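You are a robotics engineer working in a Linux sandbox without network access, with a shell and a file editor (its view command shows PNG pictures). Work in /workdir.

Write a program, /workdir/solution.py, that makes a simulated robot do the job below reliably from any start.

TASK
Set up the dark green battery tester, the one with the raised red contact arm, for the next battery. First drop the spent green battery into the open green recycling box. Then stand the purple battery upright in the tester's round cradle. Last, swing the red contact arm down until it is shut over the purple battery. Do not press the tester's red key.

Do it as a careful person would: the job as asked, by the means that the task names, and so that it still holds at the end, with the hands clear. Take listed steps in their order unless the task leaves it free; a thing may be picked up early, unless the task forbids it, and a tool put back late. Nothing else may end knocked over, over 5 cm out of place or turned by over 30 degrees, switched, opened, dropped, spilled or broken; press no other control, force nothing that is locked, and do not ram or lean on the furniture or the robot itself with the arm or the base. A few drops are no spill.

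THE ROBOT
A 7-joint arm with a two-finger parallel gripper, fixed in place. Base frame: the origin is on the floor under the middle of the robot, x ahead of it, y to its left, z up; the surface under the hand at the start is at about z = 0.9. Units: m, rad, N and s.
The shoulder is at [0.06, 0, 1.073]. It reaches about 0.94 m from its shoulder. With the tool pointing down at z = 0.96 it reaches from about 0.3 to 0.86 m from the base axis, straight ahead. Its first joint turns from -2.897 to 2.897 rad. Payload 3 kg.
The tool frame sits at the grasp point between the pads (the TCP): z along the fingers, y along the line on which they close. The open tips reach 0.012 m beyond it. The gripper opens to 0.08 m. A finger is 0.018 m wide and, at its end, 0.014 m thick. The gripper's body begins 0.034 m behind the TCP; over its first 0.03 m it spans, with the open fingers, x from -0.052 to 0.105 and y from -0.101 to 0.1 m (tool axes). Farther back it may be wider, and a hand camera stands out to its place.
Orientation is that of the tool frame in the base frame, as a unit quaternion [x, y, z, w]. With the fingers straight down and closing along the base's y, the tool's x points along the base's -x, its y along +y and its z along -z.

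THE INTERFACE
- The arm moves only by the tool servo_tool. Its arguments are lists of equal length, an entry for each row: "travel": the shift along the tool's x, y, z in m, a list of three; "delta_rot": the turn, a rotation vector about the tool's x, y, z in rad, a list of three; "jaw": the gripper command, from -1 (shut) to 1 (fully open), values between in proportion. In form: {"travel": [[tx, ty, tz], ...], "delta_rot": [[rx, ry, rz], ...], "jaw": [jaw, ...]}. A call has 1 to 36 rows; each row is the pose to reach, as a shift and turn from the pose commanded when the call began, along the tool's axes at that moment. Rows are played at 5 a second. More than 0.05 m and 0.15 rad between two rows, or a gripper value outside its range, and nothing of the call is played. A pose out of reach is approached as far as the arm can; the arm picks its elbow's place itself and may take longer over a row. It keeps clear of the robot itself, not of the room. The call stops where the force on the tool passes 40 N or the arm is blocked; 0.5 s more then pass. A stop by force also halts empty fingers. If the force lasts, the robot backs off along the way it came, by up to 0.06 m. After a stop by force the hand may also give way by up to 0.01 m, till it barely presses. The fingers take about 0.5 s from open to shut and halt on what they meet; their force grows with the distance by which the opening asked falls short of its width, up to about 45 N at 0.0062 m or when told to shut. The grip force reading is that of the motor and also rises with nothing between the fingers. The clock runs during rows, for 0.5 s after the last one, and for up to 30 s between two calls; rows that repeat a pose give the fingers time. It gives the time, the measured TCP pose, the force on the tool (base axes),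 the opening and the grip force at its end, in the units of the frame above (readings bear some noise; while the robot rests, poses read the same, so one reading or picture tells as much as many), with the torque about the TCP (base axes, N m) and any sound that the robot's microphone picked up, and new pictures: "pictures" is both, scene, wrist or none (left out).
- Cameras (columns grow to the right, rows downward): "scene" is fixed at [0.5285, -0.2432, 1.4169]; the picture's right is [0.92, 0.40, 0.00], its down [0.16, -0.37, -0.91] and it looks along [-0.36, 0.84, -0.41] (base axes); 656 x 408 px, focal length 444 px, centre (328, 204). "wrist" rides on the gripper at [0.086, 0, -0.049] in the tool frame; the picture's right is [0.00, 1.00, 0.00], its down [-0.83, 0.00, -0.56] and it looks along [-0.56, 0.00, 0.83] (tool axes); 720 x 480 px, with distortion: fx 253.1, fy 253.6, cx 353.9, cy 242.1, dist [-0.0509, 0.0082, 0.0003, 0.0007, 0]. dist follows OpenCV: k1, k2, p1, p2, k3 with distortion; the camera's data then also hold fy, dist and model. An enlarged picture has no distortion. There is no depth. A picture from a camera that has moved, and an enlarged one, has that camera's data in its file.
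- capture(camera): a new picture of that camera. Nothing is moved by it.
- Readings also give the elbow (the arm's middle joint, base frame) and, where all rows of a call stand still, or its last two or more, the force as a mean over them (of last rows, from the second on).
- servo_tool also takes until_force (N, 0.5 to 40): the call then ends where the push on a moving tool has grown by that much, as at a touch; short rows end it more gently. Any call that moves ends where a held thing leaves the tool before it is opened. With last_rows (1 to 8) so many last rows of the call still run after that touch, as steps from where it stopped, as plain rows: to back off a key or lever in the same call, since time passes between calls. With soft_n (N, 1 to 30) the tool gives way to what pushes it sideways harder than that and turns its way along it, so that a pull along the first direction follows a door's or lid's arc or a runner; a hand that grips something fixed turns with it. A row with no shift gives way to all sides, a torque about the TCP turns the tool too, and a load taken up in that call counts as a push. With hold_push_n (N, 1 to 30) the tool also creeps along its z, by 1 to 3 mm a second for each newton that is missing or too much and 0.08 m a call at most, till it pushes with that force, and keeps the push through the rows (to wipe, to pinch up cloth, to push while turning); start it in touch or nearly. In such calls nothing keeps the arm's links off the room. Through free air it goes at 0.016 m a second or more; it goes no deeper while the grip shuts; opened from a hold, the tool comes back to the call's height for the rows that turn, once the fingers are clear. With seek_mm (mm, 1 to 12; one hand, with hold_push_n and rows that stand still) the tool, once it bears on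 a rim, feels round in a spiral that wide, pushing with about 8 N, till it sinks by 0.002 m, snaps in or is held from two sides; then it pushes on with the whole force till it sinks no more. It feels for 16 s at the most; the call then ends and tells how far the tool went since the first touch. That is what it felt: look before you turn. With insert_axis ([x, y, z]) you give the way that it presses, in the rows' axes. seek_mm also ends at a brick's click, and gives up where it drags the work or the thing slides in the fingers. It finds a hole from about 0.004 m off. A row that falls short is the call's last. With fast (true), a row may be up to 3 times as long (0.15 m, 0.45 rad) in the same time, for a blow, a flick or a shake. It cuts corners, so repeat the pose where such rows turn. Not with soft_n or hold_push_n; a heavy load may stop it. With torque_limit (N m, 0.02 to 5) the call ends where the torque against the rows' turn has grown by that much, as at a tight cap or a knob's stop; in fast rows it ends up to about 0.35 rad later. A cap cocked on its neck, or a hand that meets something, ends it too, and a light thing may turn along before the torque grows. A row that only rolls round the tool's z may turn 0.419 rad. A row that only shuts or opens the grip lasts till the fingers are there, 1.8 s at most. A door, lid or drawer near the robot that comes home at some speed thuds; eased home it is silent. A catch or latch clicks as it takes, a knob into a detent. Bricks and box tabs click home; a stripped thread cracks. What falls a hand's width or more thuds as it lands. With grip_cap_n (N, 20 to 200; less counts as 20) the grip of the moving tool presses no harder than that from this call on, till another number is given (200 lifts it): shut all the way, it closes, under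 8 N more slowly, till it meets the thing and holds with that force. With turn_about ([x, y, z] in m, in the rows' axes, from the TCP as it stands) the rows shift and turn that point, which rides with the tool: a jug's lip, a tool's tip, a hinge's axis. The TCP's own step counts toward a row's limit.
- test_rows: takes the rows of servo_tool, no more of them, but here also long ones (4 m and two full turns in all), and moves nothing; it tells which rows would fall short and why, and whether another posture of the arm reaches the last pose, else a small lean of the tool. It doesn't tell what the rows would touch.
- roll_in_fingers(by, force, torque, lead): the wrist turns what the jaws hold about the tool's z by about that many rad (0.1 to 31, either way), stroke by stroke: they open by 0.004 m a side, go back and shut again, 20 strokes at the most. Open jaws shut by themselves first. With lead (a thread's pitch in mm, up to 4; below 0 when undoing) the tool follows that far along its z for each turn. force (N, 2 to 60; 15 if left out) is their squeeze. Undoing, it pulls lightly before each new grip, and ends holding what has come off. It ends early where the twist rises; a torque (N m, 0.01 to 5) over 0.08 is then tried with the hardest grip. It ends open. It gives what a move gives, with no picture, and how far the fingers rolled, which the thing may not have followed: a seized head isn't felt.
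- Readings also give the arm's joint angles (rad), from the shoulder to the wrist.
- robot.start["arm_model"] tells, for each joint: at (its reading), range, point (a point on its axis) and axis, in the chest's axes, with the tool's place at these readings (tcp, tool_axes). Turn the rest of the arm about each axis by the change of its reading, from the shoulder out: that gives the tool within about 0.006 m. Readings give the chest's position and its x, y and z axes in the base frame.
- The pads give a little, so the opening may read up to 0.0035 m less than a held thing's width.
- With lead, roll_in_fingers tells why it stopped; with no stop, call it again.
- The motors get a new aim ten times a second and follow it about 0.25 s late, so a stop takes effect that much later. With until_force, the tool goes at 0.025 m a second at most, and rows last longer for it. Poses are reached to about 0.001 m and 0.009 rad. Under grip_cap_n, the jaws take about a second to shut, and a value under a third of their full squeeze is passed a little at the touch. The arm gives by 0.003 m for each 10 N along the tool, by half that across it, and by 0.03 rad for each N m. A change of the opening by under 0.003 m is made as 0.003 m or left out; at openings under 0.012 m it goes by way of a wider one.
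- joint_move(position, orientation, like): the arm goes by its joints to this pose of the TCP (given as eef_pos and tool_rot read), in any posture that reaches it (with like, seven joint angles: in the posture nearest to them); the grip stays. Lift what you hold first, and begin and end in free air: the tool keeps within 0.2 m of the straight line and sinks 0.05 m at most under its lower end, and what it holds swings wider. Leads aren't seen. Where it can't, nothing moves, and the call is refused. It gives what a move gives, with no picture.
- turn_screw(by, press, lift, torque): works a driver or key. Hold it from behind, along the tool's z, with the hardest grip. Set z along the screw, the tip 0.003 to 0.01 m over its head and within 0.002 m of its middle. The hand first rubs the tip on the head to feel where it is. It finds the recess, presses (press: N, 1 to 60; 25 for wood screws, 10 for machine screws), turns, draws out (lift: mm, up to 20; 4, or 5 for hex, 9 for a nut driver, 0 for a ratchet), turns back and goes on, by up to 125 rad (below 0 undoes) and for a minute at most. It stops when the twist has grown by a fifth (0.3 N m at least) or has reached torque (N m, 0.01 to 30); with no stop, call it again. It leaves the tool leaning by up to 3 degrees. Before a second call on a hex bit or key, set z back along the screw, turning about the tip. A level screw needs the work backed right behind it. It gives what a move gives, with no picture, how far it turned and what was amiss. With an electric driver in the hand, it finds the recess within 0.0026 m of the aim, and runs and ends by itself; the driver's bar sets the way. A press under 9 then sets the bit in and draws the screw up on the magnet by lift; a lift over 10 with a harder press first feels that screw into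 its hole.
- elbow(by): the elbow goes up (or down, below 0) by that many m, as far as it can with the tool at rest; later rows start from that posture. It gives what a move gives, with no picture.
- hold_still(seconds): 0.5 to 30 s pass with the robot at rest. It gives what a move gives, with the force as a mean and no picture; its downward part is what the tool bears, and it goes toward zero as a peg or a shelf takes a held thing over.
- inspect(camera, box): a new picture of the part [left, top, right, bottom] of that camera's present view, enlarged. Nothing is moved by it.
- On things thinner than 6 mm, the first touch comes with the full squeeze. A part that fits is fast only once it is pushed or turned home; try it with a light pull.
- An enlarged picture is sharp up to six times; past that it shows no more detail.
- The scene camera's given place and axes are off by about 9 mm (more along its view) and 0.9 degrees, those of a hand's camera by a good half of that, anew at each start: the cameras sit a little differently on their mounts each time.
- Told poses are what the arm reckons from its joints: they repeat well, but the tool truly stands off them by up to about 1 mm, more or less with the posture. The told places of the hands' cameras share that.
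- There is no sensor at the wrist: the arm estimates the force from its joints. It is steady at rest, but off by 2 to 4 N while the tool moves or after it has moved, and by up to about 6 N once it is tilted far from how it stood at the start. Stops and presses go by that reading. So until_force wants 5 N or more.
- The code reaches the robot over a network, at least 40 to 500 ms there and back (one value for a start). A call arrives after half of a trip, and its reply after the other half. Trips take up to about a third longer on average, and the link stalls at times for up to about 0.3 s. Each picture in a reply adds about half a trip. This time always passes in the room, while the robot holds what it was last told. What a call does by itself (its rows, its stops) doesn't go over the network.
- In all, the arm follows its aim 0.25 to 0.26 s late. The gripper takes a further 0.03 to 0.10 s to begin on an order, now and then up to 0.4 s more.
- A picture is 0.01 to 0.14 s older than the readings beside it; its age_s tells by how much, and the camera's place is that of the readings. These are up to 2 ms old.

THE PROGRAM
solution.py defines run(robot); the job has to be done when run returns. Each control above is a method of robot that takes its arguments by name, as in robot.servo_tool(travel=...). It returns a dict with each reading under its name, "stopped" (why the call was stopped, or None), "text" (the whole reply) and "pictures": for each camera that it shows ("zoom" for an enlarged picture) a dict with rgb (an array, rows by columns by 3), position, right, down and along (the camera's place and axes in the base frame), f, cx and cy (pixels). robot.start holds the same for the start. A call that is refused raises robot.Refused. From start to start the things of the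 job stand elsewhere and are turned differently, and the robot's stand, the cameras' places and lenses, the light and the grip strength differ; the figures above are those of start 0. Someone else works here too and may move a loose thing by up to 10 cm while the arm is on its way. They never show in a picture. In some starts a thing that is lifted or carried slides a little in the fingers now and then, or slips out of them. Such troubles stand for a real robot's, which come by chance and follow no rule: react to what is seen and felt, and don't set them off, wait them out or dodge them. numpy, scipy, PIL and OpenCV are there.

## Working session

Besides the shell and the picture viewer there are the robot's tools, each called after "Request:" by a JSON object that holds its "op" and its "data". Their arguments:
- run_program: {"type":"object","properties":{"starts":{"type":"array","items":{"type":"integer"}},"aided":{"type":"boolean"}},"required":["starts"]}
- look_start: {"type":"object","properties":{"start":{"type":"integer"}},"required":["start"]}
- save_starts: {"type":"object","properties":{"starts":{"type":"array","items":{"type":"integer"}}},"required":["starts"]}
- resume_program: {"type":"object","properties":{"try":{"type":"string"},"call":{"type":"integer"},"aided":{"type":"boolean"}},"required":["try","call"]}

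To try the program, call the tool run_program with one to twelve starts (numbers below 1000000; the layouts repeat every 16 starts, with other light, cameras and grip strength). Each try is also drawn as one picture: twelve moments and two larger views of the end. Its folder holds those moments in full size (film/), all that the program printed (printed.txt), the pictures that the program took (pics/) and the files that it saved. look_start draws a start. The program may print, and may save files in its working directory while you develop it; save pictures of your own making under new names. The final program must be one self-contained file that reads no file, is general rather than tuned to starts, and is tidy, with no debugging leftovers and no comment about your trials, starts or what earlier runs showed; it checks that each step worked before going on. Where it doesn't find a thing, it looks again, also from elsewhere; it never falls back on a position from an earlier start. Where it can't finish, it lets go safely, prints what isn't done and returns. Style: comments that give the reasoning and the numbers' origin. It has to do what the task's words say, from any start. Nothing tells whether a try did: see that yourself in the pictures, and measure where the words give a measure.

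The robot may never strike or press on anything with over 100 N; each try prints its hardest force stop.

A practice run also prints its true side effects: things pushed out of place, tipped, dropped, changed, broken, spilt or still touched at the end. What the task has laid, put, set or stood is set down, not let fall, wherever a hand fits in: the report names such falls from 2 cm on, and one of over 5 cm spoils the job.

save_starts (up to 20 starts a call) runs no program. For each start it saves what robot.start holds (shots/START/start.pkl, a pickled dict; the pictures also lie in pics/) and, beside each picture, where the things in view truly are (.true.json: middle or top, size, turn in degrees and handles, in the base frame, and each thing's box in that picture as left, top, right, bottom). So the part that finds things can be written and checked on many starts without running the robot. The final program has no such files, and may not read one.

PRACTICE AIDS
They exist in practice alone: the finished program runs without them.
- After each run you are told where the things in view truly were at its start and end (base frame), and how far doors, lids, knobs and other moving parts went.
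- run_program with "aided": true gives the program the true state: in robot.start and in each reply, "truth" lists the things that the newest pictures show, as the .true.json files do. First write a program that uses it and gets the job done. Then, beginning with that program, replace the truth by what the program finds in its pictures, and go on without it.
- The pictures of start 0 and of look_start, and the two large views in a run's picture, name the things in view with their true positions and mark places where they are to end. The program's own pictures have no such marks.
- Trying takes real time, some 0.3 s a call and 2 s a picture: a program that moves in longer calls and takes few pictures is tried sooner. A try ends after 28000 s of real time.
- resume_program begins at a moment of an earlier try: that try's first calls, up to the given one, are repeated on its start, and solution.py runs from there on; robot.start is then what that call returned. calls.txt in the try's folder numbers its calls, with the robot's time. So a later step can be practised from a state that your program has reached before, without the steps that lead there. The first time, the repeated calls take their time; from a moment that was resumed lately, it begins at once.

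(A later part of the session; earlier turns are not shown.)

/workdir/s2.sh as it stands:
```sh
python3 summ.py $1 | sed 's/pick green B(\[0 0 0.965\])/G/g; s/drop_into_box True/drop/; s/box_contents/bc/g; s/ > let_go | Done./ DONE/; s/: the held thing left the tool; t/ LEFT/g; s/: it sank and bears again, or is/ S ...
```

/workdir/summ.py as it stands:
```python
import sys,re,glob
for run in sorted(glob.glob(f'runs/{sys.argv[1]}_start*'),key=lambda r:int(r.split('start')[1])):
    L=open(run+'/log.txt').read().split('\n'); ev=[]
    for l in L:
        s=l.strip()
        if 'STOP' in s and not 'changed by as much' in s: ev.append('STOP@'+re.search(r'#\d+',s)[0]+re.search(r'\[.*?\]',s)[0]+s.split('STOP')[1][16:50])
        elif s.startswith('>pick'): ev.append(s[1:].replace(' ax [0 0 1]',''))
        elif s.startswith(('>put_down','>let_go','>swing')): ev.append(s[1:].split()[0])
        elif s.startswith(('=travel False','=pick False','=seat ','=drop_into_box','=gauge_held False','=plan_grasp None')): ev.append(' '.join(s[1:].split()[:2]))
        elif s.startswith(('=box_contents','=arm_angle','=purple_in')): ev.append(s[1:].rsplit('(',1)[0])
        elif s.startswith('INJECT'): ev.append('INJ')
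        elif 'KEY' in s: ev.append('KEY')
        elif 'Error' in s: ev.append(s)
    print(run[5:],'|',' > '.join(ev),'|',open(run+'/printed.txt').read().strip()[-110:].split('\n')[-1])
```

```bash
cd /workdir; ./s2.sh 031 2500; cat devtail.py; cat inject.py
```

```text
031_start3028 | G > INJ > G > drop > bc 0.0003  > P([-0.2652 -0.3183 0.93]) > pick False > let_go > P([-0.2078 -0.3086 0.93]) > seat False > let_go > put_down > P([-0.1693 -0.0799 0.93]) > INJ > P([-0.0512 -0.0025 0.965]) > STOP@#123[-0.0398 0.0006 1.02 -0.0042 0.4089]5 LEFT > P([-0.1453 0.0026 0.9165] ax [-1 0.03 0]) > seat False > let_go > put_down > P([-0.2004 -0.1219 0.93]) > STOP@#163[-0.1466 -0.0451 0.9668 -0.4907 0.3962]8 LEFT > P([-0.126 -0.1055 0.9165] ax [0.92 -0.393 0]) > seat False > let_go > put_down > STOP@#179[-0.1193 -0.1121 0.9702 2.618 0.1171]3 LEFT > travel False > P([-0.118 -0.11 0.9165] ax [0.92 -0.393 0]) > seat False > let_go > put_down > P([-0.2004 -0.0811 0.9165] ax [1 0 0]) > seat False > let_go > put_down > P([-0.2008 -0.0814 0.93]) > seat True  DONE
031_start3029 | G > INJ > travel False > bc 0.0012  > P([-0.2456 -0.32 0.93]) > INJ > P([-0.1297 0.0099 0.9165] ax [-1 -0.005 0]) > seat False > let_go > put_down > P([-0.2003 -0.0769 0.93]) > STOP@#122[-0.0325 0 1.02 -0.0029 0.3968]5 LEFT > P([-0.131 -0.0168 0.9165] ax [-0.738 -0.675 0]) > seat False > let_go > put_down > STOP@#144[-0.1695 -0.0089 0.9613 0.7374 0.2546]4 LEFT > travel False > P([-0.1799 0.0306 0.9165] ax [-0.6 -0.8 0]) > pick False > let_go > P([-0.1767 0.0318 0.9165] ax [-0.826 -0.563 0]) > seat False > let_go > put_down > P([-0.199 -0.0794 0.9165] ax [1 0.03 0]) > seat False > let_go > put_down > P([-0.1997 -0.0761 0.93] ax [-0 -0 -1]) > pick False > let_go > P([-0.2009 -0.0797 0.93]) > STOP@#227[-0.0207 0 1.044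 -0.0013 0.4148]6 LEFT > P([-0.1954 0.0912 0.9165] ax [-0.885 -0.466 0]) > seat False > let_go > put_down > P([-0.1691 -0.0805 0.9165] ax [0.881 -0.474 0]) > STOP@#275[-0.1504 -0.09 0.9469 2.618 0.4481]3 LEFT > pick False > let_go > P([-0.1651 -0.0806 0.9165] ax [0.866 -0.5 0]) > seat False > let_go > put_down > STOP@#290[-0.1922 -0.0808 1.02 0.247 -0.9756]29: the held thing left the tool;  > travel False > P([-0.1387 -0.0578 0.9165] ax [0.907 0.42 0]) > seat False > let_go > put_down > P([-0.199 -0.0804 0.9165] ax [1 0.03 0]) > STOP@#316[-0.1811 -0.0792 0.9209 3.167 0.4293]1: the force on the tool passed it > seat False > let_go > put_down > STOP@#321[-0.1994 -0.0838 0.9698 -1.246 -1.033]8 LEFT > travel False > P([-0.1922 -0.096 0.93] ax [-0 -0 -1]) > pick False > let_go > P([-0.1919 -0.0998 0.93]) > seat True > let_go | Not done: stand the purple battery in the cradle; shut the contact arm.
031_start3030 | G > INJ > travel False > G([0.0799 -0.2177 0.9165] ax [-0.045 0.999 0]) > pick False > let_go > G([0.0805 -0.2183 0.9165] ax [-0.037 0.999 0]) > pick False > let_go > G([0.0809 -0.2185 0.9165] ax [-0.02 1 0]) > pick False > let_go > G([0.0807 -0.2183 0.9165] ax [-0.02 1 0]) > pick False > let_go > G([0.0803 -0.2181 0.9165] ax [-0.025 1 0]) > pick False > let_go > G([0.0791 -0.2175 0.9165] ax [-0.045 0.999 0]) > let_go | Not done: drop the green battery into the box; stand the purple battery in the cradle; shut the contact arm.
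031_start3031 | G > INJ > travel False > bc 0.0012  > P([-0.2103 -0.1421 0.93]) > INJ > let_go | Not done: stand the purple battery in the cradle; shut the contact arm.
031_start3032 | G > INJ > G([0.0975 0.109 0.9165] ax [0.112 0.994 0]) > pick False > let_go > G([0.0974 0.1093 0.9165] ax [0.112 0.994 0]) > pick False > let_go > G([0.0974 0.1092 0.9165] ax [0.112 0.994 0]) > pick False > let_go > G([0.0974 0.1092 0.9165] ax [0.112 0.994 0]) > pick False > let_go > G([0.0973 0.1089 0.9165] ax [0.112 0.994 0]) > pick False > let_go > G([0.0974 0.109 0.9165] ax [0.112 0.994 0]) > let_go | Not done: drop the green battery into the box; stand the purple battery in the cradle; shut the contact arm.
031_start3033 | G > INJ > G([0.0769 -0.1237 0.9165] ax [-0.119 -0.993 0]) > pick False > let_go > G([0.0765 -0.1231 0.9165] ax [-0.112 -0.994 0]) > pick False > let_go > G([0.0759 -0.1232 0.9165] ax [-0.156 -0.988 0]) > pick False > let_go > G([0.0769 -0.1237 0.9165] ax [-0.082 -0.997 0]) > pick False > let_go > G([0.0774 -0.1242 0.9165] ax [-0.171 -0.985 0]) > pick False > let_go > G([0.0769 -0.1237 0.9165] ax [-0.082 -0.997 0]) > let_go | Not done: drop the green battery into the box; stand the purple battery in the cradle; shut the contact arm.
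031_start3034 | travel False > travel False > travel False > travel False > travel False > travel False > travel False > let_go > travel False | the tester; drop the green battery into the box; stand the purple battery in the cradle; shut the contact arm.
031_start3035 | G > INJ > travel False > bc 0.0011  > P([-0.1389 -0.1177 0.93]) > INJ > P([-0.1245 0.003 0.9165] ax [-0.992 0.126 0]) > seat False > let_go > put_down > P([-0.2001 -0.1207 0.93]) > seat True  DONE


# ================= development recorder (not part of the final program)
import pickle as _pk, time as _time, traceback as _tb, sys as _sys
_L = []; _P = []; _J = [None]; _DEPTH = [0]
def _f(x):
    if isinstance(x, Battery): return 'B(%s ax %s)' % (_f(x.middle), _f(np.round(x.axis, 3)))
    if isinstance(x, np.ndarray): return '[' + ' '.join('%.4g' % round(float(v), 4) for v in x.ravel()[:10]) + ']'
    if isinstance(x, (float, np.floating)): return '%.4g' % round(float(x), 4)
    if isinstance(x, (tuple, list)): return '(' + ', '.join(_f(v) for v in x[:6]) + ')'
    if isinstance(x, (View, Picture, Job, Hand, dict)) or callable(x): return '.'
    return str(x)
def _log(*a): _L.append('  ' * _DEPTH[0] + ' '.join(x if isinstance(x, str) else _f(x) for x in a))
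def _truth(T):
    h = _J[0].hand
    out = []
    for t in T or []:
        if t['name'] in ('battery', 'battery recycling box'): out.append('%s%s t%s' % (t['name'][-3:], _f(h.to_bench(np.array(t['centre']))), t.get('tilt')))
        if t['name'] == 'battery tester contact arm': out.append('arm %s' % t['now'])
        if t['name'] == 'battery test key' and abs(t['now']) > 0.0003: out.append('KEY %s' % t['now'])
        if t['name'] == 'battery cradle': out.append('cr%s' % _f(h.to_bench(np.array(t['top']))[:2]))
    return '; '.join(out)
class _Proxy:
    def __init__(s, r): s._r = r; s.start = r.start; s.Refused = r.Refused; s.n = 0
    def __getattr__(s, name):
        def call(**kw):
            s.n += 1
            r = getattr(s._r, name)(**kw)
            h = _J[0].hand
            if name == 'test_rows':
                if 'would fall short' in r['text']: _log('#%d' % s.n, 'test', r['text'][18:120])
            elif name in ('capture', 'inspect'):
                pic = list(r['pictures'].values())[0]
                _P.append(dict(pic=pic, pose=h.pose, frame=h.frame.copy(), mount=h.mount.copy(), truth=r.get('truth'), n=s.n, cam=kw['camera'],
                               held=_J[0].held and (_J[0].held.middle, _J[0].held.axis), box=_J[0].room.box, tag='#%d' % s.n))
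                _log('#%d' % s.n, 'PIC', str(len(_P) - 1), kw['camera'], _truth(r.get('truth')))
            else:
                old = h.state; h.state = r; p = h.pose; h.state = old
                heard = [l[:160] for l in r['text'].split('\n') if l.split(':')[0] not in ('clock','eef_pos','tool_rot','wrist_force','ft_torque','width','grip_force','joint angles','elbow','chest position','chest axes','mean force') and not l.startswith(('joints allow','stopped','truth'))]
                _log('#%d' % s.n, name[:5], 'r%d' % len(kw.get('jaw', [])), 't', r['clock'], p, 'F', np.round(spin(-h.frame[2]) @ r['wrist_force'], 1), 'w', r['width'], 'g', r['grip_force'], 'q', np.round(r['joint angles'], 1), 
                     ('STOP ' + r['stopped'][:70]) if r['stopped'] else '', ' '.join(heard))
            r.pop('truth', None)
            return r
        return call
def _wrap(owner, name, nest):
    fn = owner[name] if isinstance(owner, dict) else getattr(owner, name)
    def w(*a, **k):
        if nest: _log('>' + name, *[x for x in a if _f(x) != '.']); _DEPTH[0] += 1
        t = _time.process_time()
        try: r = fn(*a, **k)
        finally: _DEPTH[0] -= nest
        if not nest or r is not None: _log('=' + name, r, '(%.1fs)' % (_time.process_time() - t))
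        return r
    if isinstance(owner, dict): owner[name] = w
    else: setattr(owner, name, w)
for _n in ('spot_tester', 'spot_box', 'spot_battery', 'arm_angle', 'refine_purple', 'calibrate', 'box_contents', 'seated_score', 'purple_in_cradle'):
    if _n in globals(): _wrap(globals(), _n, 0)
for _n, _v in list(vars(Job).items()):
    if callable(_v) and _n not in ('__init__', 'look', 'over', 'upright_at', 'best_pose', 'holding', 'rests'): _wrap(Job, _n, 1)
_init = Job.__init__
def _init2(s, r): _J[0] = s; _init(s, r)
Job.__init__ = _init2
_run = run
def run(robot):
    try: _run(_Proxy(robot))
    except Exception: _log(_tb.format_exc()); print(_tb.format_exc()[-600:])
    finally:
        open('log.txt', 'w').write('\n'.join(_L) + '\n'); _pk.dump(_P, open('log.pkl', 'wb'))

# ---- injected drops along the real carry paths (development only)
import os as _os
_rng = np.random.default_rng(int.from_bytes(_os.urandom(4), 'little'))
_budget = dict(green=GREEN_DROPS, purple=PURPLE_DROPS)
_move = Hand.move
def _move2(h, *poses, step=STEP, **options):
    j = _J[0]
    if j.held is not None and h.opening == 0 and _budget[j.kind] > 0 and not options and step == STEP:
        rows = path([h.pose, *poses], step, TURN)
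        far = np.linalg.norm(rows[-1, :2] - h.pose[:2]) > .08
        risky = np.flatnonzero((rows[:, 0] > -.08) & (rows[:, 2] > .99)) if j.kind == 'green' or np.linalg.norm(rows[-1, :2]) < .03 else []
        if far and len(risky):
            _budget[j.kind] -= 1
            k = _rng.choice(risky); rows = rows[:k + 2][:36]; r = h.rows(rows)
            r['jaw'] = [-1.0] * len(rows); n = min(3, len(rows)); r['jaw'][-n:] = [2 * (h.state['width'] + .005) / FULLY_OPEN - 1] * n
            _log('INJECT', j.kind, rows[-1])
            h.play(r); h.set_jaws(0.0)
            return False
    return _move(h, *poses, step=step, **options)
Hand.move = _move2
```

```bash
cd /workdir; cat src/10_camera.py src/20_tester.py; 
```

```text
# ---------------------------------------------------------------- cameras and colours

def spin(angle):
    """Rotation about the vertical."""
    c, s = np.cos(angle), np.sin(angle)
    return np.array([[c, -s, 0.0], [s, c, 0.0], [0.0, 0.0, 1.0]])


def unit(vectors):
    return vectors / (np.linalg.norm(vectors, axis=-1, keepdims=True) + 1e-12)


def wrapped(angle):
    return (angle + np.pi) % (2 * np.pi) - np.pi


def grid(*axes):
    """All combinations of the given coordinates, one to a row."""
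    return np.stack(np.meshgrid(*axes, indexing="ij"), -1).reshape(-1, len(axes)).astype(float)


class Picture:
    """One picture, with its colour masks and edge channels worked out on demand."""

    def __init__(self, data):
        self.data = data
        # A slight blur takes the grain out of the colours.
        self.rgb = cv2.GaussianBlur(data["rgb"].astype(np.float32), (0, 0), 0.7)
        self.layers = {}

    def layer(self, name):
        if name not in self.layers:
            self.layers[name] = self.work_out(name).astype(np.float32)
        return self.layers[name]

    def work_out(self, name):
        red, green, blue = np.moveaxis(self.rgb, -1, 0)
        if name == "brightness":
            return self.rgb.mean(-1)
        # These two rise from wood, metal or a finger to the purple label and to its yellow foot.
        if name == "purple edge":
            return blue + np.minimum(red, blue) - 2 * green
        if name == "yellow edge":
            return green - 2 * blue
        if name == "redness":
            # Red over green, smoothed against the grain that rules in deep shade.
            return (cv2.GaussianBlur(red, (0, 0), 1.5) + 0.5) / (cv2.GaussianBlur(green, (0, 0), 1.5) + 0.01)
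        if name == "label green":
            # In the shade its hue is the box's, but it is the purer green; under a sheen it is the bluer.
            return np.maximum(red, blue) + 5 < green * np.where(blue > 1.05 * red, 0.72, 0.52)
        hue, saturation, value = np.moveaxis(cv2.cvtColor(self.rgb, cv2.COLOR_RGB2HSV), -1, 0)
        if name == "grey":
            return (saturation < 0.4) & (value > 22)
        low, high, least_saturation, least_value = COLOURS[name]
        return ((hue - low) % 360 <= high - low) & (saturation >= least_saturation) & (value >= least_value)

    def read(self, name, pixels):
        """The layer at these pixels; NaN outside the picture."""
        layer = self.layer(name)
        x, y = np.nan_to_num(np.moveaxis(pixels, -1, 0), nan=-9.0)
        return ndimage.map_coordinates(layer, [y, x], order=1, cval=np.nan)

    def blobs(self, name, least_area):
        """The pixels (column, row) of each patch of a colour, largest first."""
        labels, count = ndimage.label(self.layer(name))
        sizes = np.bincount(labels.ravel())[1:]
        order = [k for k in np.argsort(-sizes)[:40] if sizes[k] >= least_area]
        return [np.argwhere(labels == k + 1)[:, ::-1].astype(float) for k in order]


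class View:
    """A picture with its camera placed in a frame (x, y, heading in the base frame).

    mount corrects the camera's told place: a shift and a turn in its own axes.
    """

    def __init__(self, picture, frame=(0.0, 0.0, 0.0), mount=np.zeros(6)):
        data = picture.data
        self.picture = picture
        told = np.column_stack([data["right"], data["down"], data["along"]])
        back = spin(-frame[2])
        self.place = back @ (data["position"] + told @ mount[:3] - [frame[0], frame[1], 0.0])
        self.axes = back @ told @ Rotation.from_rotvec(mount[3:]).as_matrix()
        self.focal = np.array([data["f"], data.get("fy", data["f"])])
        self.centre = np.array([data["cx"], data["cy"]])
        self.distortion = np.asarray(data.get("dist", np.zeros(5)), float)

    def project(self, points):
        """The pixels of points, by OpenCV's lens model; NaN for those behind the camera."""
        local = (points - self.place) @ self.axes
        depth = np.where(local[..., 2] > 0.01, local[..., 2], np.nan)
        x, y = local[..., 0] / depth, local[..., 1] / depth
        k1, k2, p1, p2, k3 = self.distortion
        r2 = x * x + y * y
        radial = 1 + r2 * (k1 + r2 * (k2 + r2 * k3))
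        bent = np.stack([x * radial + 2 * p1 * x * y + p2 * (r2 + 2 * x * x),
                         y * radial + p1 * (r2 + 2 * y * y) + 2 * p2 * x * y], -1)
        return self.centre + self.focal * bent

    def on_level(self, pixels, height):
        """Where the rays through these pixels meet the level plane at that height."""
        flat = (np.reshape(pixels, (-1, 1, 2)) - self.centre) / self.focal
        flat = cv2.undistortPoints(flat, np.eye(3), self.distortion)[:, 0]
        rays = np.column_stack([flat, np.ones(len(flat))]) @ self.axes.T
        fall = np.where(rays[:, 2] < -0.02, rays[:, 2], np.nan)
        return self.place + rays * ((height - self.place[2]) / fall)[:, None]

    def shows(self, name, points):
        return self.picture.read(name, self.project(points))

    def share(self, name, points, unseen=0.5):
        """The share of the points (last but one axis) that show a colour."""
        return np.nan_to_num(self.shows(name, points), nan=unseen).mean(-1)


def placed(points, poses):
    """Model points put at each of the poses (x, y, heading)."""
    x, y, heading = np.atleast_2d(poses).T[:, :, None]
    c, s = np.cos(heading), np.sin(heading)
    return np.stack([x + c * points[:, 0] - s * points[:, 1],
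                     y + s * points[:, 0] + c * points[:, 1],
                     0 * x + points[:, 2]], -1)


def climb(score, pose, steps, rounds=4):
    """Grid search round a pose, with the steps halved in each round."""
    offsets = grid(*[[0, -1, 1, -2, 2]] * len(pose)) * steps
    for k in range(rounds):
        poses = pose + offsets / 2 ** k
        scores = score(poses)
        # A flat top is common with colour masks: take its middle.
        pose = poses[scores >= scores.max() - 0.003].mean(0)
    return pose, float(score(pose[None])[0])


def find_edges(view, channel, points, tangents, inwards, reach):
    """Look across each model edge, up to reach (m), for the steepest rise of a channel.

    Returns which points found an edge, the edges' pixels and their normals.
    """
    pixels = view.project(points)
    along = unit(view.project(points + 1e-4 * tangents) - pixels)
    normals = along[:, ::-1] * [1, -1]
    normals *= np.sign(np.sum(normals * (view.project(points + 1e-4 * inwards) - pixels), 1))[:, None]
    span = max(2.0, reach * view.focal[0] / np.median(np.linalg.norm(points - view.place, axis=1)))
    steps = np.arange(-np.ceil(span) - 1, np.ceil(span) + 1.1, 0.5)
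    lines = pixels[:, None] + steps[:, None] * normals[:, None]
    profiles = np.mean([view.picture.read(channel, lines + k * along[:, None]) for k in (-1, 0, 1)], 0)
    slopes = np.nan_to_num(ndimage.gaussian_filter1d(profiles, 1.2, axis=1, order=1, mode="nearest"))
    # Of two like edges the nearer wins; a parabola through its peak gives the fraction of a pixel.
    best = 1 + np.argmax((slopes * (1 - 0.4 * (steps / steps[-1]) ** 2))[:, 1:-1], 1)
    before, peak, after = (slopes[np.arange(len(best)), best + k] for k in (-1, 0, 1))
    offsets = steps[best] + 0.25 * np.clip((before - after) / np.minimum(before - 2 * peak + after, -1e-6), -2, 2)
    # An edge far weaker than the others is grain, or lies in a shadow.
    found = (peak > max(0.5, 0.3 * np.percentile(peak, 75))) & (np.abs(offsets) < span)
    return found, (pixels + offsets[:, None] * normals)[found], normals[found]


def misses(view, points, pixels, normals):
    """How far (px) the projected model points lie from the edges found for them."""
    return np.nan_to_num(np.sum((view.project(points) - pixels) * normals, 1), nan=30.0)


def solve(residuals, start, spread):
    """Robust least squares; residuals in pixels, spread is each unknown's prior uncertainty."""
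    start, spread = np.asarray(start, float), np.asarray(spread, float)

    def with_prior(scaled):
        # The Cauchy loss is applied by hand so that the prior stays quadratic.
        r = residuals(start + scaled * spread)
        return np.concatenate([np.sign(r) * np.sqrt(np.log1p(r * r)), scaled])

    return start + spread * least_squares(with_prior, np.zeros(len(start)), max_nfev=40).x


# ---------------------------------------------------------------- finding the tester

# The tester's measures in the bench frame, triangulated from close pictures of it.
COUNTER, DECK, KEY_TOP = 0.9, 0.935, 0.946     # heights; the deck is also the cradle's floor
CRADLE_DEPTH = 0.020
KEY = np.array([-0.028, -0.080])               # the red key's middle
PANEL = (0.0069, 0.0329, -0.110, -0.050)       # the pale panel: u from and to, v from and to
PANEL_TOP = 0.9353
WINDOWS = [(0.0219, 0.0287, -0.1039, -0.0895), (0.0219, 0.0287, -0.0704, -0.0560)]  # dark, in the panel
PIVOT = np.array([0.043, 0.0, 1.004])          # the contact arm's hinge
RAISED = np.radians(105)                       # ... and its top stop


def arm_point(angle, radius):
    """A point on the contact arm's middle line; angle 0 is level, over the cradle."""
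    return PIVOT + np.multiply.outer(radius, [-np.cos(angle), 0.0, np.sin(angle)])


def tester_score(view, poses):
    """How well the tester's colours fit at each pose (x, y, heading of its back), 0 to 1.

    It wants a red key on a dark green case that ends where it should, a raised red arm and a
    pale panel. The yellow bulb tester has a red key too, but none of the rest.
    """
    def share(name, points, unseen=0.5):
        return view.share(name, placed(points, poses), unseen)

    key = grid(KEY[0] + np.array([-0.008, 0.008]), KEY[1] + np.linspace(-0.012, 0.012, 4), [KEY_TOP])
    deck = np.vstack([grid([-0.048, -0.02, 0.0, 0.02, 0.048], [-0.04], [DECK]),
                      grid([-0.05, -0.002, 0.048], [-0.06, -0.085, -0.11], [DECK]),
                      grid([-0.07], [-0.11, -0.07, -0.03, 0.0, 0.025], [COUNTER + 0.004]),
                      grid([-0.05, -0.03], [0.028], [DECK])])
    around = np.vstack([grid([-0.09], np.linspace(-0.13, 0.05, 6), [COUNTER]),
                        grid([-0.07, -0.03, 0.01], [-0.148, 0.066], [COUNTER])])
    arm = arm_point(RAISED, np.linspace(0.015, 0.085, 8))
    panel = grid([0.012, 0.017], np.linspace(-0.106, -0.054, 5), [DECK])
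    light = [np.nan_to_num(view.shows("brightness", placed(p, poses)), nan=40.0) for p in (panel, deck)]
    pale = (light[0] > 1.4 * np.median(light[1], axis=1, keepdims=True) + 3).mean(1)
    return (2 * share("red", key, 0.0) + 3 * share("dark green", deck) + 2 * (1 - share("dark green", around))
            + 1.5 * share("red", arm) + 1.5 * pale) / 10


def spot_tester(view):
    """The best tester pose in a picture and its score; every key-sized red patch is tried."""
    best = (None, 0.0)
    headings = np.radians(np.arange(0, 360, 6))
    for blob in view.picture.blobs("red", 8):
        points = view.on_level(blob, KEY_TOP)[:, :2]
        key = points.mean(0)
        # Within the arm's reach, and of about the key's size (24 by 36 mm).
        if not (np.linalg.norm(key) < 1.1 and 0.004 < points.std(0).max() < 0.04):
            continue
        poses = np.array([[*(key - spin(h)[:2, :2] @ KEY), h] for h in headings])
        scores = tester_score(view, poses)
        if scores.max() > 0.5:
            found = climb(lambda p: tester_score(view, p), poses[np.argmax(scores)], [0.005, 0.005, 0.05])
            best = max(best, found, key=lambda f: f[1])
    return best


def rectangle_edges(bounds, height, spacing, brighter_inside):
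    """Points, tangents and directions towards the bright side on a level rectangle."""
    u0, u1, v0, v1 = bounds
    corners = np.array([[u0, v0, height], [u1, v0, height], [u1, v1, height], [u0, v1, height]])
    rows = []
    for a, b in zip(corners, np.roll(corners, -1, 0)):
        tangent = unit(b - a)
        inward = np.cross(UP, tangent) * (1 if brighter_inside else -1)
        count = max(2, round(np.linalg.norm(b - a) / spacing))
        rows += [(point, tangent, inward) for point in np.linspace(a + 0.002 * tangent, b - 0.002 * tangent, count)]
    return np.array(rows)


def trace_panel(picture, frame, mount):
    """Edges of the tester's pale panel in a close picture, or None.

    The panel is printed flat, so its outline is the same from every side and in every light.
    """
    frame, score = climb(lambda p: tester_score(View(picture, mount=mount), p), frame, [0.005, 0.005, 0.02])
    if score < 0.7:
        return None
    outline = rectangle_edges(PANEL, PANEL_TOP, 0.003, True)
    windows = [rectangle_edges(window, PANEL_TOP, 0.003, False) for window in WINDOWS]
    rise = np.zeros(3)
    for reach in (0.006, 0.003, 0.002, 0.0012):
        # The small windows could be mistaken for the outline until the fit is close.
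        points, tangents, inwards = np.concatenate([outline] + windows * (reach < 0.003)).transpose(1, 0, 2)
        found, pixels, normals = find_edges(View(picture, frame, mount), "brightness",
                                            points + rise, tangents, inwards, reach)
        # The height is left free, as the camera's told place may be off along its view.
        fit = solve(lambda x: misses(View(picture, x[:3], mount), points[found] + x[3] * UP, pixels, normals),
                    [*frame, rise[2]], [0.01, 0.01, 0.1, 0.01])
        frame, rise = fit[:3], fit[3] * UP
    error = misses(View(picture, frame, mount), points[found] + rise, pixels, normals)
    # A true fit has most of the outline within a pixel; glare or a finger may take the rest.
    if np.sum(np.abs(error) < 1.0) < 0.6 * len(points):
        return None
    return picture, points[found], pixels, normals


def calibrate(traces, frame):
    """The tester's pose and the hand camera's mount error that explain all traces together."""
    def residuals(frame, mount, traces):
        return np.concatenate([misses(View(picture, frame, mount), *edges) for picture, *edges in traces])

    # Priors: the mount is off by some 5 mm and half a degree (robot's data sheet).
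    fit = solve(lambda x: residuals(x[:3], x[3:], traces), [*frame, 0, 0, 0, 0, 0, 0],
                [0.05, 0.05, 0.2] + [0.005] * 3 + [0.009] * 3)
    frame, mount = fit[:3], fit[3:]
    error = np.median(np.abs(residuals(frame, mount, traces)))
    # The arm's own error (up to 1 mm) depends on its posture, so the last view, taken in
    # the posture of the work at the cradle, has the last word on the place.
    place = solve(lambda x: residuals([*x, frame[2]], mount, traces[-1:]), frame[:2], [0.002, 0.002])
    return np.array([*place, frame[2]]), mount, error
```

```bash
cd /workdir; cat src/30_things.py; 
```

```text
# ---------------------------------------------------------------- finding the other things

# Both batteries are D cells. Their labels' bands, measured in close pictures, are given as
# colour, from and to, along the axis from the cell's middle towards its plus pole.
RADIUS, LENGTH = 0.0165, 0.060
LABEL_RADIUS = 0.0168
LABEL_TOP, LABEL_FOOT = 0.0252, -0.0280
LABELS = {"purple": [("purple", -0.011, LABEL_TOP), ("yellow", LABEL_FOOT, -0.011)],
          "green": [("label green", -0.003, LABEL_TOP), ("label green", LABEL_FOOT, -0.020)]}
# Half sizes of the recycling box and of the paddle at the arm's end, measured likewise.
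BOX_HALF = np.array([0.065, 0.055, 0.065])
RIM = COUNTER + 2 * BOX_HALF[2]
PADDLE_HALF = np.array([0.010, 0.012, 0.005])
PADDLE_RADIUS = 0.080                          # from the hinge to the paddle's middle
HEADINGS = np.radians(np.arange(-180, 180, 15))


def outline_score(view, colour, points, inwards, margins, counts):
    """The share of an outline that has the colour just inside it and not just outside."""
    hits = 0.0
    for margin in margins:
        inside = np.nan_to_num(view.shows(colour, points + margin * inwards), nan=0.3)
        outside = np.nan_to_num(view.shows(colour, points - margin * inwards), nan=0.0)
        hits = hits + inside * (1 - outside) / len(margins)
    return np.sum(hits * counts, -1) / np.sum(counts, -1)


def block_score(view, colour, middles, axes, half, margins):
    """outline_score for the silhouettes of blocks (axes: one matrix of columns for each)."""
    eyes = np.einsum("nij,ni->nj", axes, view.place - middles)
    points, inwards, counts = [], [], []
    for along in range(3):
        a, b = (along + 1) % 3, (along + 2) % 3
        for sign_a, sign_b, part in grid([-1, 1], [-1, 1], np.linspace(-0.8, 0.8, 7)):
            corner = np.roll([0.0, sign_a, sign_b], along)
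            points.append(np.roll([part, sign_a, sign_b], along) * half)
            inwards.append(-unit(corner))
            # An edge is on the silhouette where just one of its two faces is seen.
            counts.append((sign_a * eyes[:, a] > half[a]) != (sign_b * eyes[:, b] > half[b]))
    points, inwards = (np.einsum("nij,mj->nmi", axes, np.array(x)) for x in (points, inwards))
    return outline_score(view, colour, middles[:, None] + points, inwards, margins, np.array(counts).T + 1e-9)


def box_score(view, poses):
    """How well the box's silhouette fits at each pose; the wide margins draw a rough guess in."""
    middles = np.column_stack([poses[:, :2], np.full(len(poses), COUNTER + BOX_HALF[2])])
    axes = np.array([spin(heading) for heading in poses[:, 2]])
    return block_score(view, "box green", middles, axes, BOX_HALF, (0.004, 0.009, 0.018))


def spot_box(view):
    """The recycling box's pose (u, v, heading) and its score."""
    best = (None, 0.0)
    for blob in view.picture.blobs("box green", 400)[:3]:
        # Seen from above, the patch's middle lies somewhat over the box's own.
        middle = view.on_level(blob.mean(0), COUNTER + 1.3 * BOX_HALF[2])[0, :2]
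        if not np.linalg.norm(middle - view.place[:2]) < 1.5:
            continue
        shifts = np.arange(-0.075, 0.076, 0.015)
        poses = grid(middle[0] + shifts, middle[1] + shifts, np.radians(np.arange(0, 180, 15)))
        for k in np.argsort(-box_score(view, poses))[:3]:
            found = climb(lambda p: box_score(view, p), poses[k], [0.005, 0.005, 0.09], 3)
            best = max(best, found, key=lambda f: f[1])
    return best


def in_box(points, box, margin=0.0):
    """Which points lie over the box's floor, at least a margin from its walls."""
    return np.all(np.abs((points[..., :2] - box[:2]) @ spin(box[2])[:2, :2]) < BOX_HALF[:2] - margin, -1)


def box_spots(box, spacing):
    """Rows and columns of points across the box, at the height of a battery in it."""
    along, across = (np.arange(0.008 - half, half - 0.008, spacing) for half in BOX_HALF[:2])
    return placed(grid(along, across, [COUNTER + 0.04]), box)[0].reshape(len(along), len(across), 3)


def through_opening(eye, box, points):
    """Which points in the box an eye sees through its opening."""
    return in_box(points + (eye - points) * (RIM - points[..., 2:]) / (eye[2] - points[..., 2:]), box, 0.008)


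def box_contents(view, box):
    """The area (m2) of the largest patch seen inside the box that is not of the box's own green."""
    spots = box_spots(box, 0.002)
    pixels = view.project(spots)
    grey, redness = (view.picture.read(name, pixels) for name in ("grey", "redness"))
    # The pale fingers fill the picture from 80 rows under its centre on.
    seen = through_opening(view.place, box, spots) & np.isfinite(grey) & (pixels[..., 1] < view.centre[1] + 80)
    if not seen.any():
        return 0.0
    # The cap shows grey unless it mirrors a wall; the label has about half the walls' redness.
    patches, _ = ndimage.label(seen & ((grey > 0.5) | (redness < 0.7 * np.median(redness[seen]))))
    return np.bincount(patches.ravel())[1:].max(initial=0) * 0.002 ** 2


def arm_angle(view):
    """The contact arm's angle, from where its paddle shows, and the score of that fit."""
    angles = np.radians(np.arange(-5, 112, 0.5))
    middles = np.array([arm_point(angle, PADDLE_RADIUS) for angle in angles])
    axes = Rotation.from_rotvec(np.outer(angles, [0, 1, 0])).as_matrix()
    scores = block_score(view, "red", middles, axes, PADDLE_HALF, (0.001, 0.002, 0.004))
    return angles[np.argmax(scores)], scores.max()


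class Battery:
    """A battery's middle and its axis, which points to the plus pole."""

    def __init__(self, middle, axis=UP):
        self.middle, self.axis = np.array(middle, float), unit(np.array(axis, float))

    @property
    def heading(self):
        return np.arctan2(self.axis[1], self.axis[0])

    def near(self, other, distance):
        return np.linalg.norm(self.middle - other.middle) < distance and abs(self.axis @ other.axis) > 0.98


SEATED = Battery([0, 0, DECK + LENGTH / 2])


def side_heights(eye, rays, middles, axes):
    """How far along each battery's axis (rows) each ray (columns) meets its side; NaN for a miss."""
    offsets = eye - middles
    heights = np.sum(offsets * axes, 1, keepdims=True)
    radial, slopes = offsets - heights * axes, axes @ rays.T
    a, b, c = 1 - slopes ** 2, radial @ rays.T, np.sum(radial ** 2, 1, keepdims=True) - LABEL_RADIUS ** 2
    with np.errstate(invalid="ignore", divide="ignore"):
        reach = (-b - np.sqrt(b * b - a * c)) / a
        return np.where(reach > 0, heights + reach * slopes, np.nan)


def label_judge(view, kind, middle, radius=0.042, spacing=0.002, hidden=0.0):
    """A function that tells how well batteries near a point would match the picture there, 0 to 1.

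    It is the overlap of the label's bands with their colours. So much of the foot is hidden.
    """
    sight = unit(middle - view.place)
    across = unit(np.cross(sight, view.axes[:, 1]))
    spots = grid(*[np.arange(-radius, radius, spacing)] * 2)
    points = middle + spots[np.linalg.norm(spots, axis=1) < radius] @ [across, np.cross(sight, across)]
    rays = unit(points - view.place)
    shown = {colour: np.nan_to_num(view.shows(colour, points)) for colour, _, _ in LABELS[kind]}
    # Print, glare or a finger may cover the label, so only the bare counter counts in full against it.
    weights = 0.3 + 0.7 * np.nan_to_num(view.shows("wood", points))
    # All of the label's main colour round here has to be accounted for.
    main = LABELS[kind][0][0]

    def judge(middles, axes):
        heights = side_heights(view.place, rays, middles, axes)
        hits, faults = 0.0, shown[main].sum()
        for colour, low, high in LABELS[kind]:
            band = (heights > max(low, hidden - LENGTH / 2)) & (heights < high)
            hits = hits + band @ shown[colour]
            faults = faults + band @ ((1 - shown[colour]) * weights - shown[colour] * (colour == main))
        return hits / (hits + faults + 1)

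    return judge


def seated_score(view, kind):
    """How well a battery shows in the cradle.

    It counts for nothing unless it fits clearly worse higher up, as if standing on the cradle's rim.
    """
    middles = SEATED.middle + np.outer([0, 0.007, CRADLE_DEPTH], UP)
    scores = label_judge(view, kind, SEATED.middle, hidden=CRADLE_DEPTH)(middles, np.tile(UP, (3, 1)))
    return float(scores[0]) if scores[0] > scores[1:].max() + 0.03 else 0.0


def resting(poses, level, pole):
    """Middles and axes of batteries on a level.

    They stand at (u, v) with the plus pole up (pole 1) or down (-1), or lie at (u, v, heading) (0).
    """
    ones = np.ones(len(poses))
    if pole:
        return np.column_stack([poses[:, :2], ones * (level + LENGTH / 2)]), np.outer(ones, pole * UP)
    return (np.column_stack([poses[:, :2], ones * (level + RADIUS)]),
            np.column_stack([np.cos(poses[:, 2]), np.sin(poses[:, 2]), 0 * ones]))


def over_deck(point):
    """Whether a point lies over the tester's case."""
    return -0.06 < point[0] < 0.06 and -0.12 < point[1] < 0.04


def spot_battery(view, kind, in_sight):
    """The best fitting battery of a colour, standing or lying on counter or tester, and its score.

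    in_sight(eye, point) rules out patches on other things, which would have to be behind or in them.
    """
    best = (None, 0.0)
    for blob in view.picture.blobs(LABELS[kind][0][0], 25):
        # Cut off by the picture's edge, a standing battery passes for a lying one.
        if blob.min() < 1 or blob[:, 0].max() > view.picture.rgb.shape[1] - 2:
            continue
        for level, pole in grid([COUNTER, DECK], [1, 0, -1]):
            lying = int(pole == 0)
            # The seed is the middle of what shows of the label; a patch of it is 1 to 6 cm across.
            seed = view.on_level(blob.mean(0), level + (0.024 if lying else 0.038))[0]
            size = np.sqrt(len(blob)) * np.linalg.norm(seed - view.place) / view.focal[0]
            if not (0.010 < size < 0.06 and in_sight(view.place, seed)):
                continue
            shifts = np.arange(-0.025, 0.026, 0.005)
            poses = grid(seed[0] + shifts, seed[1] + shifts, *[HEADINGS] * lying)
            middles, axes = resting(poses, level, pole)
            k = np.argmax(label_judge(view, kind, seed, 0.055, 0.004)(middles, axes))
            judge = label_judge(view, kind, middles[k])
            pose, fit = climb(lambda p: judge(*resting(p, level, pole)), poses[k], [0.002, 0.002] + [0.12] * lying, 3)
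            battery = Battery(*(x[0] for x in resting(pose[None], level, pole)))
            if fit > best[1] and over_deck(pose) == (level == DECK) and in_sight(view.place, battery.middle):
                best = battery, fit
    return best


def band_outline(eye, battery, inner, end):
    """The outline of a label's band: two straight sides and the arc at its end.

    Returns points, tangents and inward directions.
    """
    axis = battery.axis
    offset = eye - battery.middle
    offset = offset - (offset @ axis) * axis
    front, side = unit(offset), unit(np.cross(axis, offset))
    graze = np.arccos(min(LABEL_RADIUS / (np.linalg.norm(offset) + 1e-9), 1.0))
    heights = np.arange(inner, 0.93 * end, 0.002 * np.sign(end))
    ones, across = np.ones(len(heights)), np.linspace(-0.75, 0.75, 14)
    turn = np.concatenate([-ones, ones, across])[:, None] * graze
    height = np.concatenate([heights, heights, end + 0 * across])[:, None]
    outward = np.cos(turn) * front + np.sin(turn) * side
    return (battery.middle + height * axis + LABEL_RADIUS * outward,
            np.where(height == end, np.cross(axis, outward), axis),
            np.where(height == end, -np.sign(end) * axis, -outward))


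def refine_purple(view, battery, shift, slide, tilt):
    """Fit the purple battery's label to the picture's edges; returns it with its score.

    shift (across its axis), slide (along it) and tilt say how far it may be from the guess.
    """
    first = unit(np.cross(battery.axis, view.place - battery.middle))
    axes = np.column_stack([first, np.cross(battery.axis, first), battery.axis])

    def posed(x):
        return Battery(battery.middle + axes @ x[:3], axes @ [x[3], x[4], 1.0])

    def outlines(x):
        return [band_outline(view.place, posed(x), *band) for band in ((-0.007, LABEL_TOP), (-0.018, LABEL_FOOT))]

    def residuals(x):
        return np.concatenate([misses(view, outline[0][found], pixels, normals)
                               for outline, (found, pixels, normals) in zip(outlines(x), edges)])

    fit = np.zeros(5)
    for reach in (0.005, 0.003, 0.0015):
        edges = [find_edges(view, channel, *outline, reach)
                 for channel, outline in zip(("purple edge", "yellow edge"), outlines(fit))]
        fit = solve(residuals, np.zeros(5), [shift, shift, slide, tilt, tilt])
    result = posed(fit)
    return result, float(label_judge(view, "purple", result.middle)(result.middle[None], result.axis[None])[0])
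```

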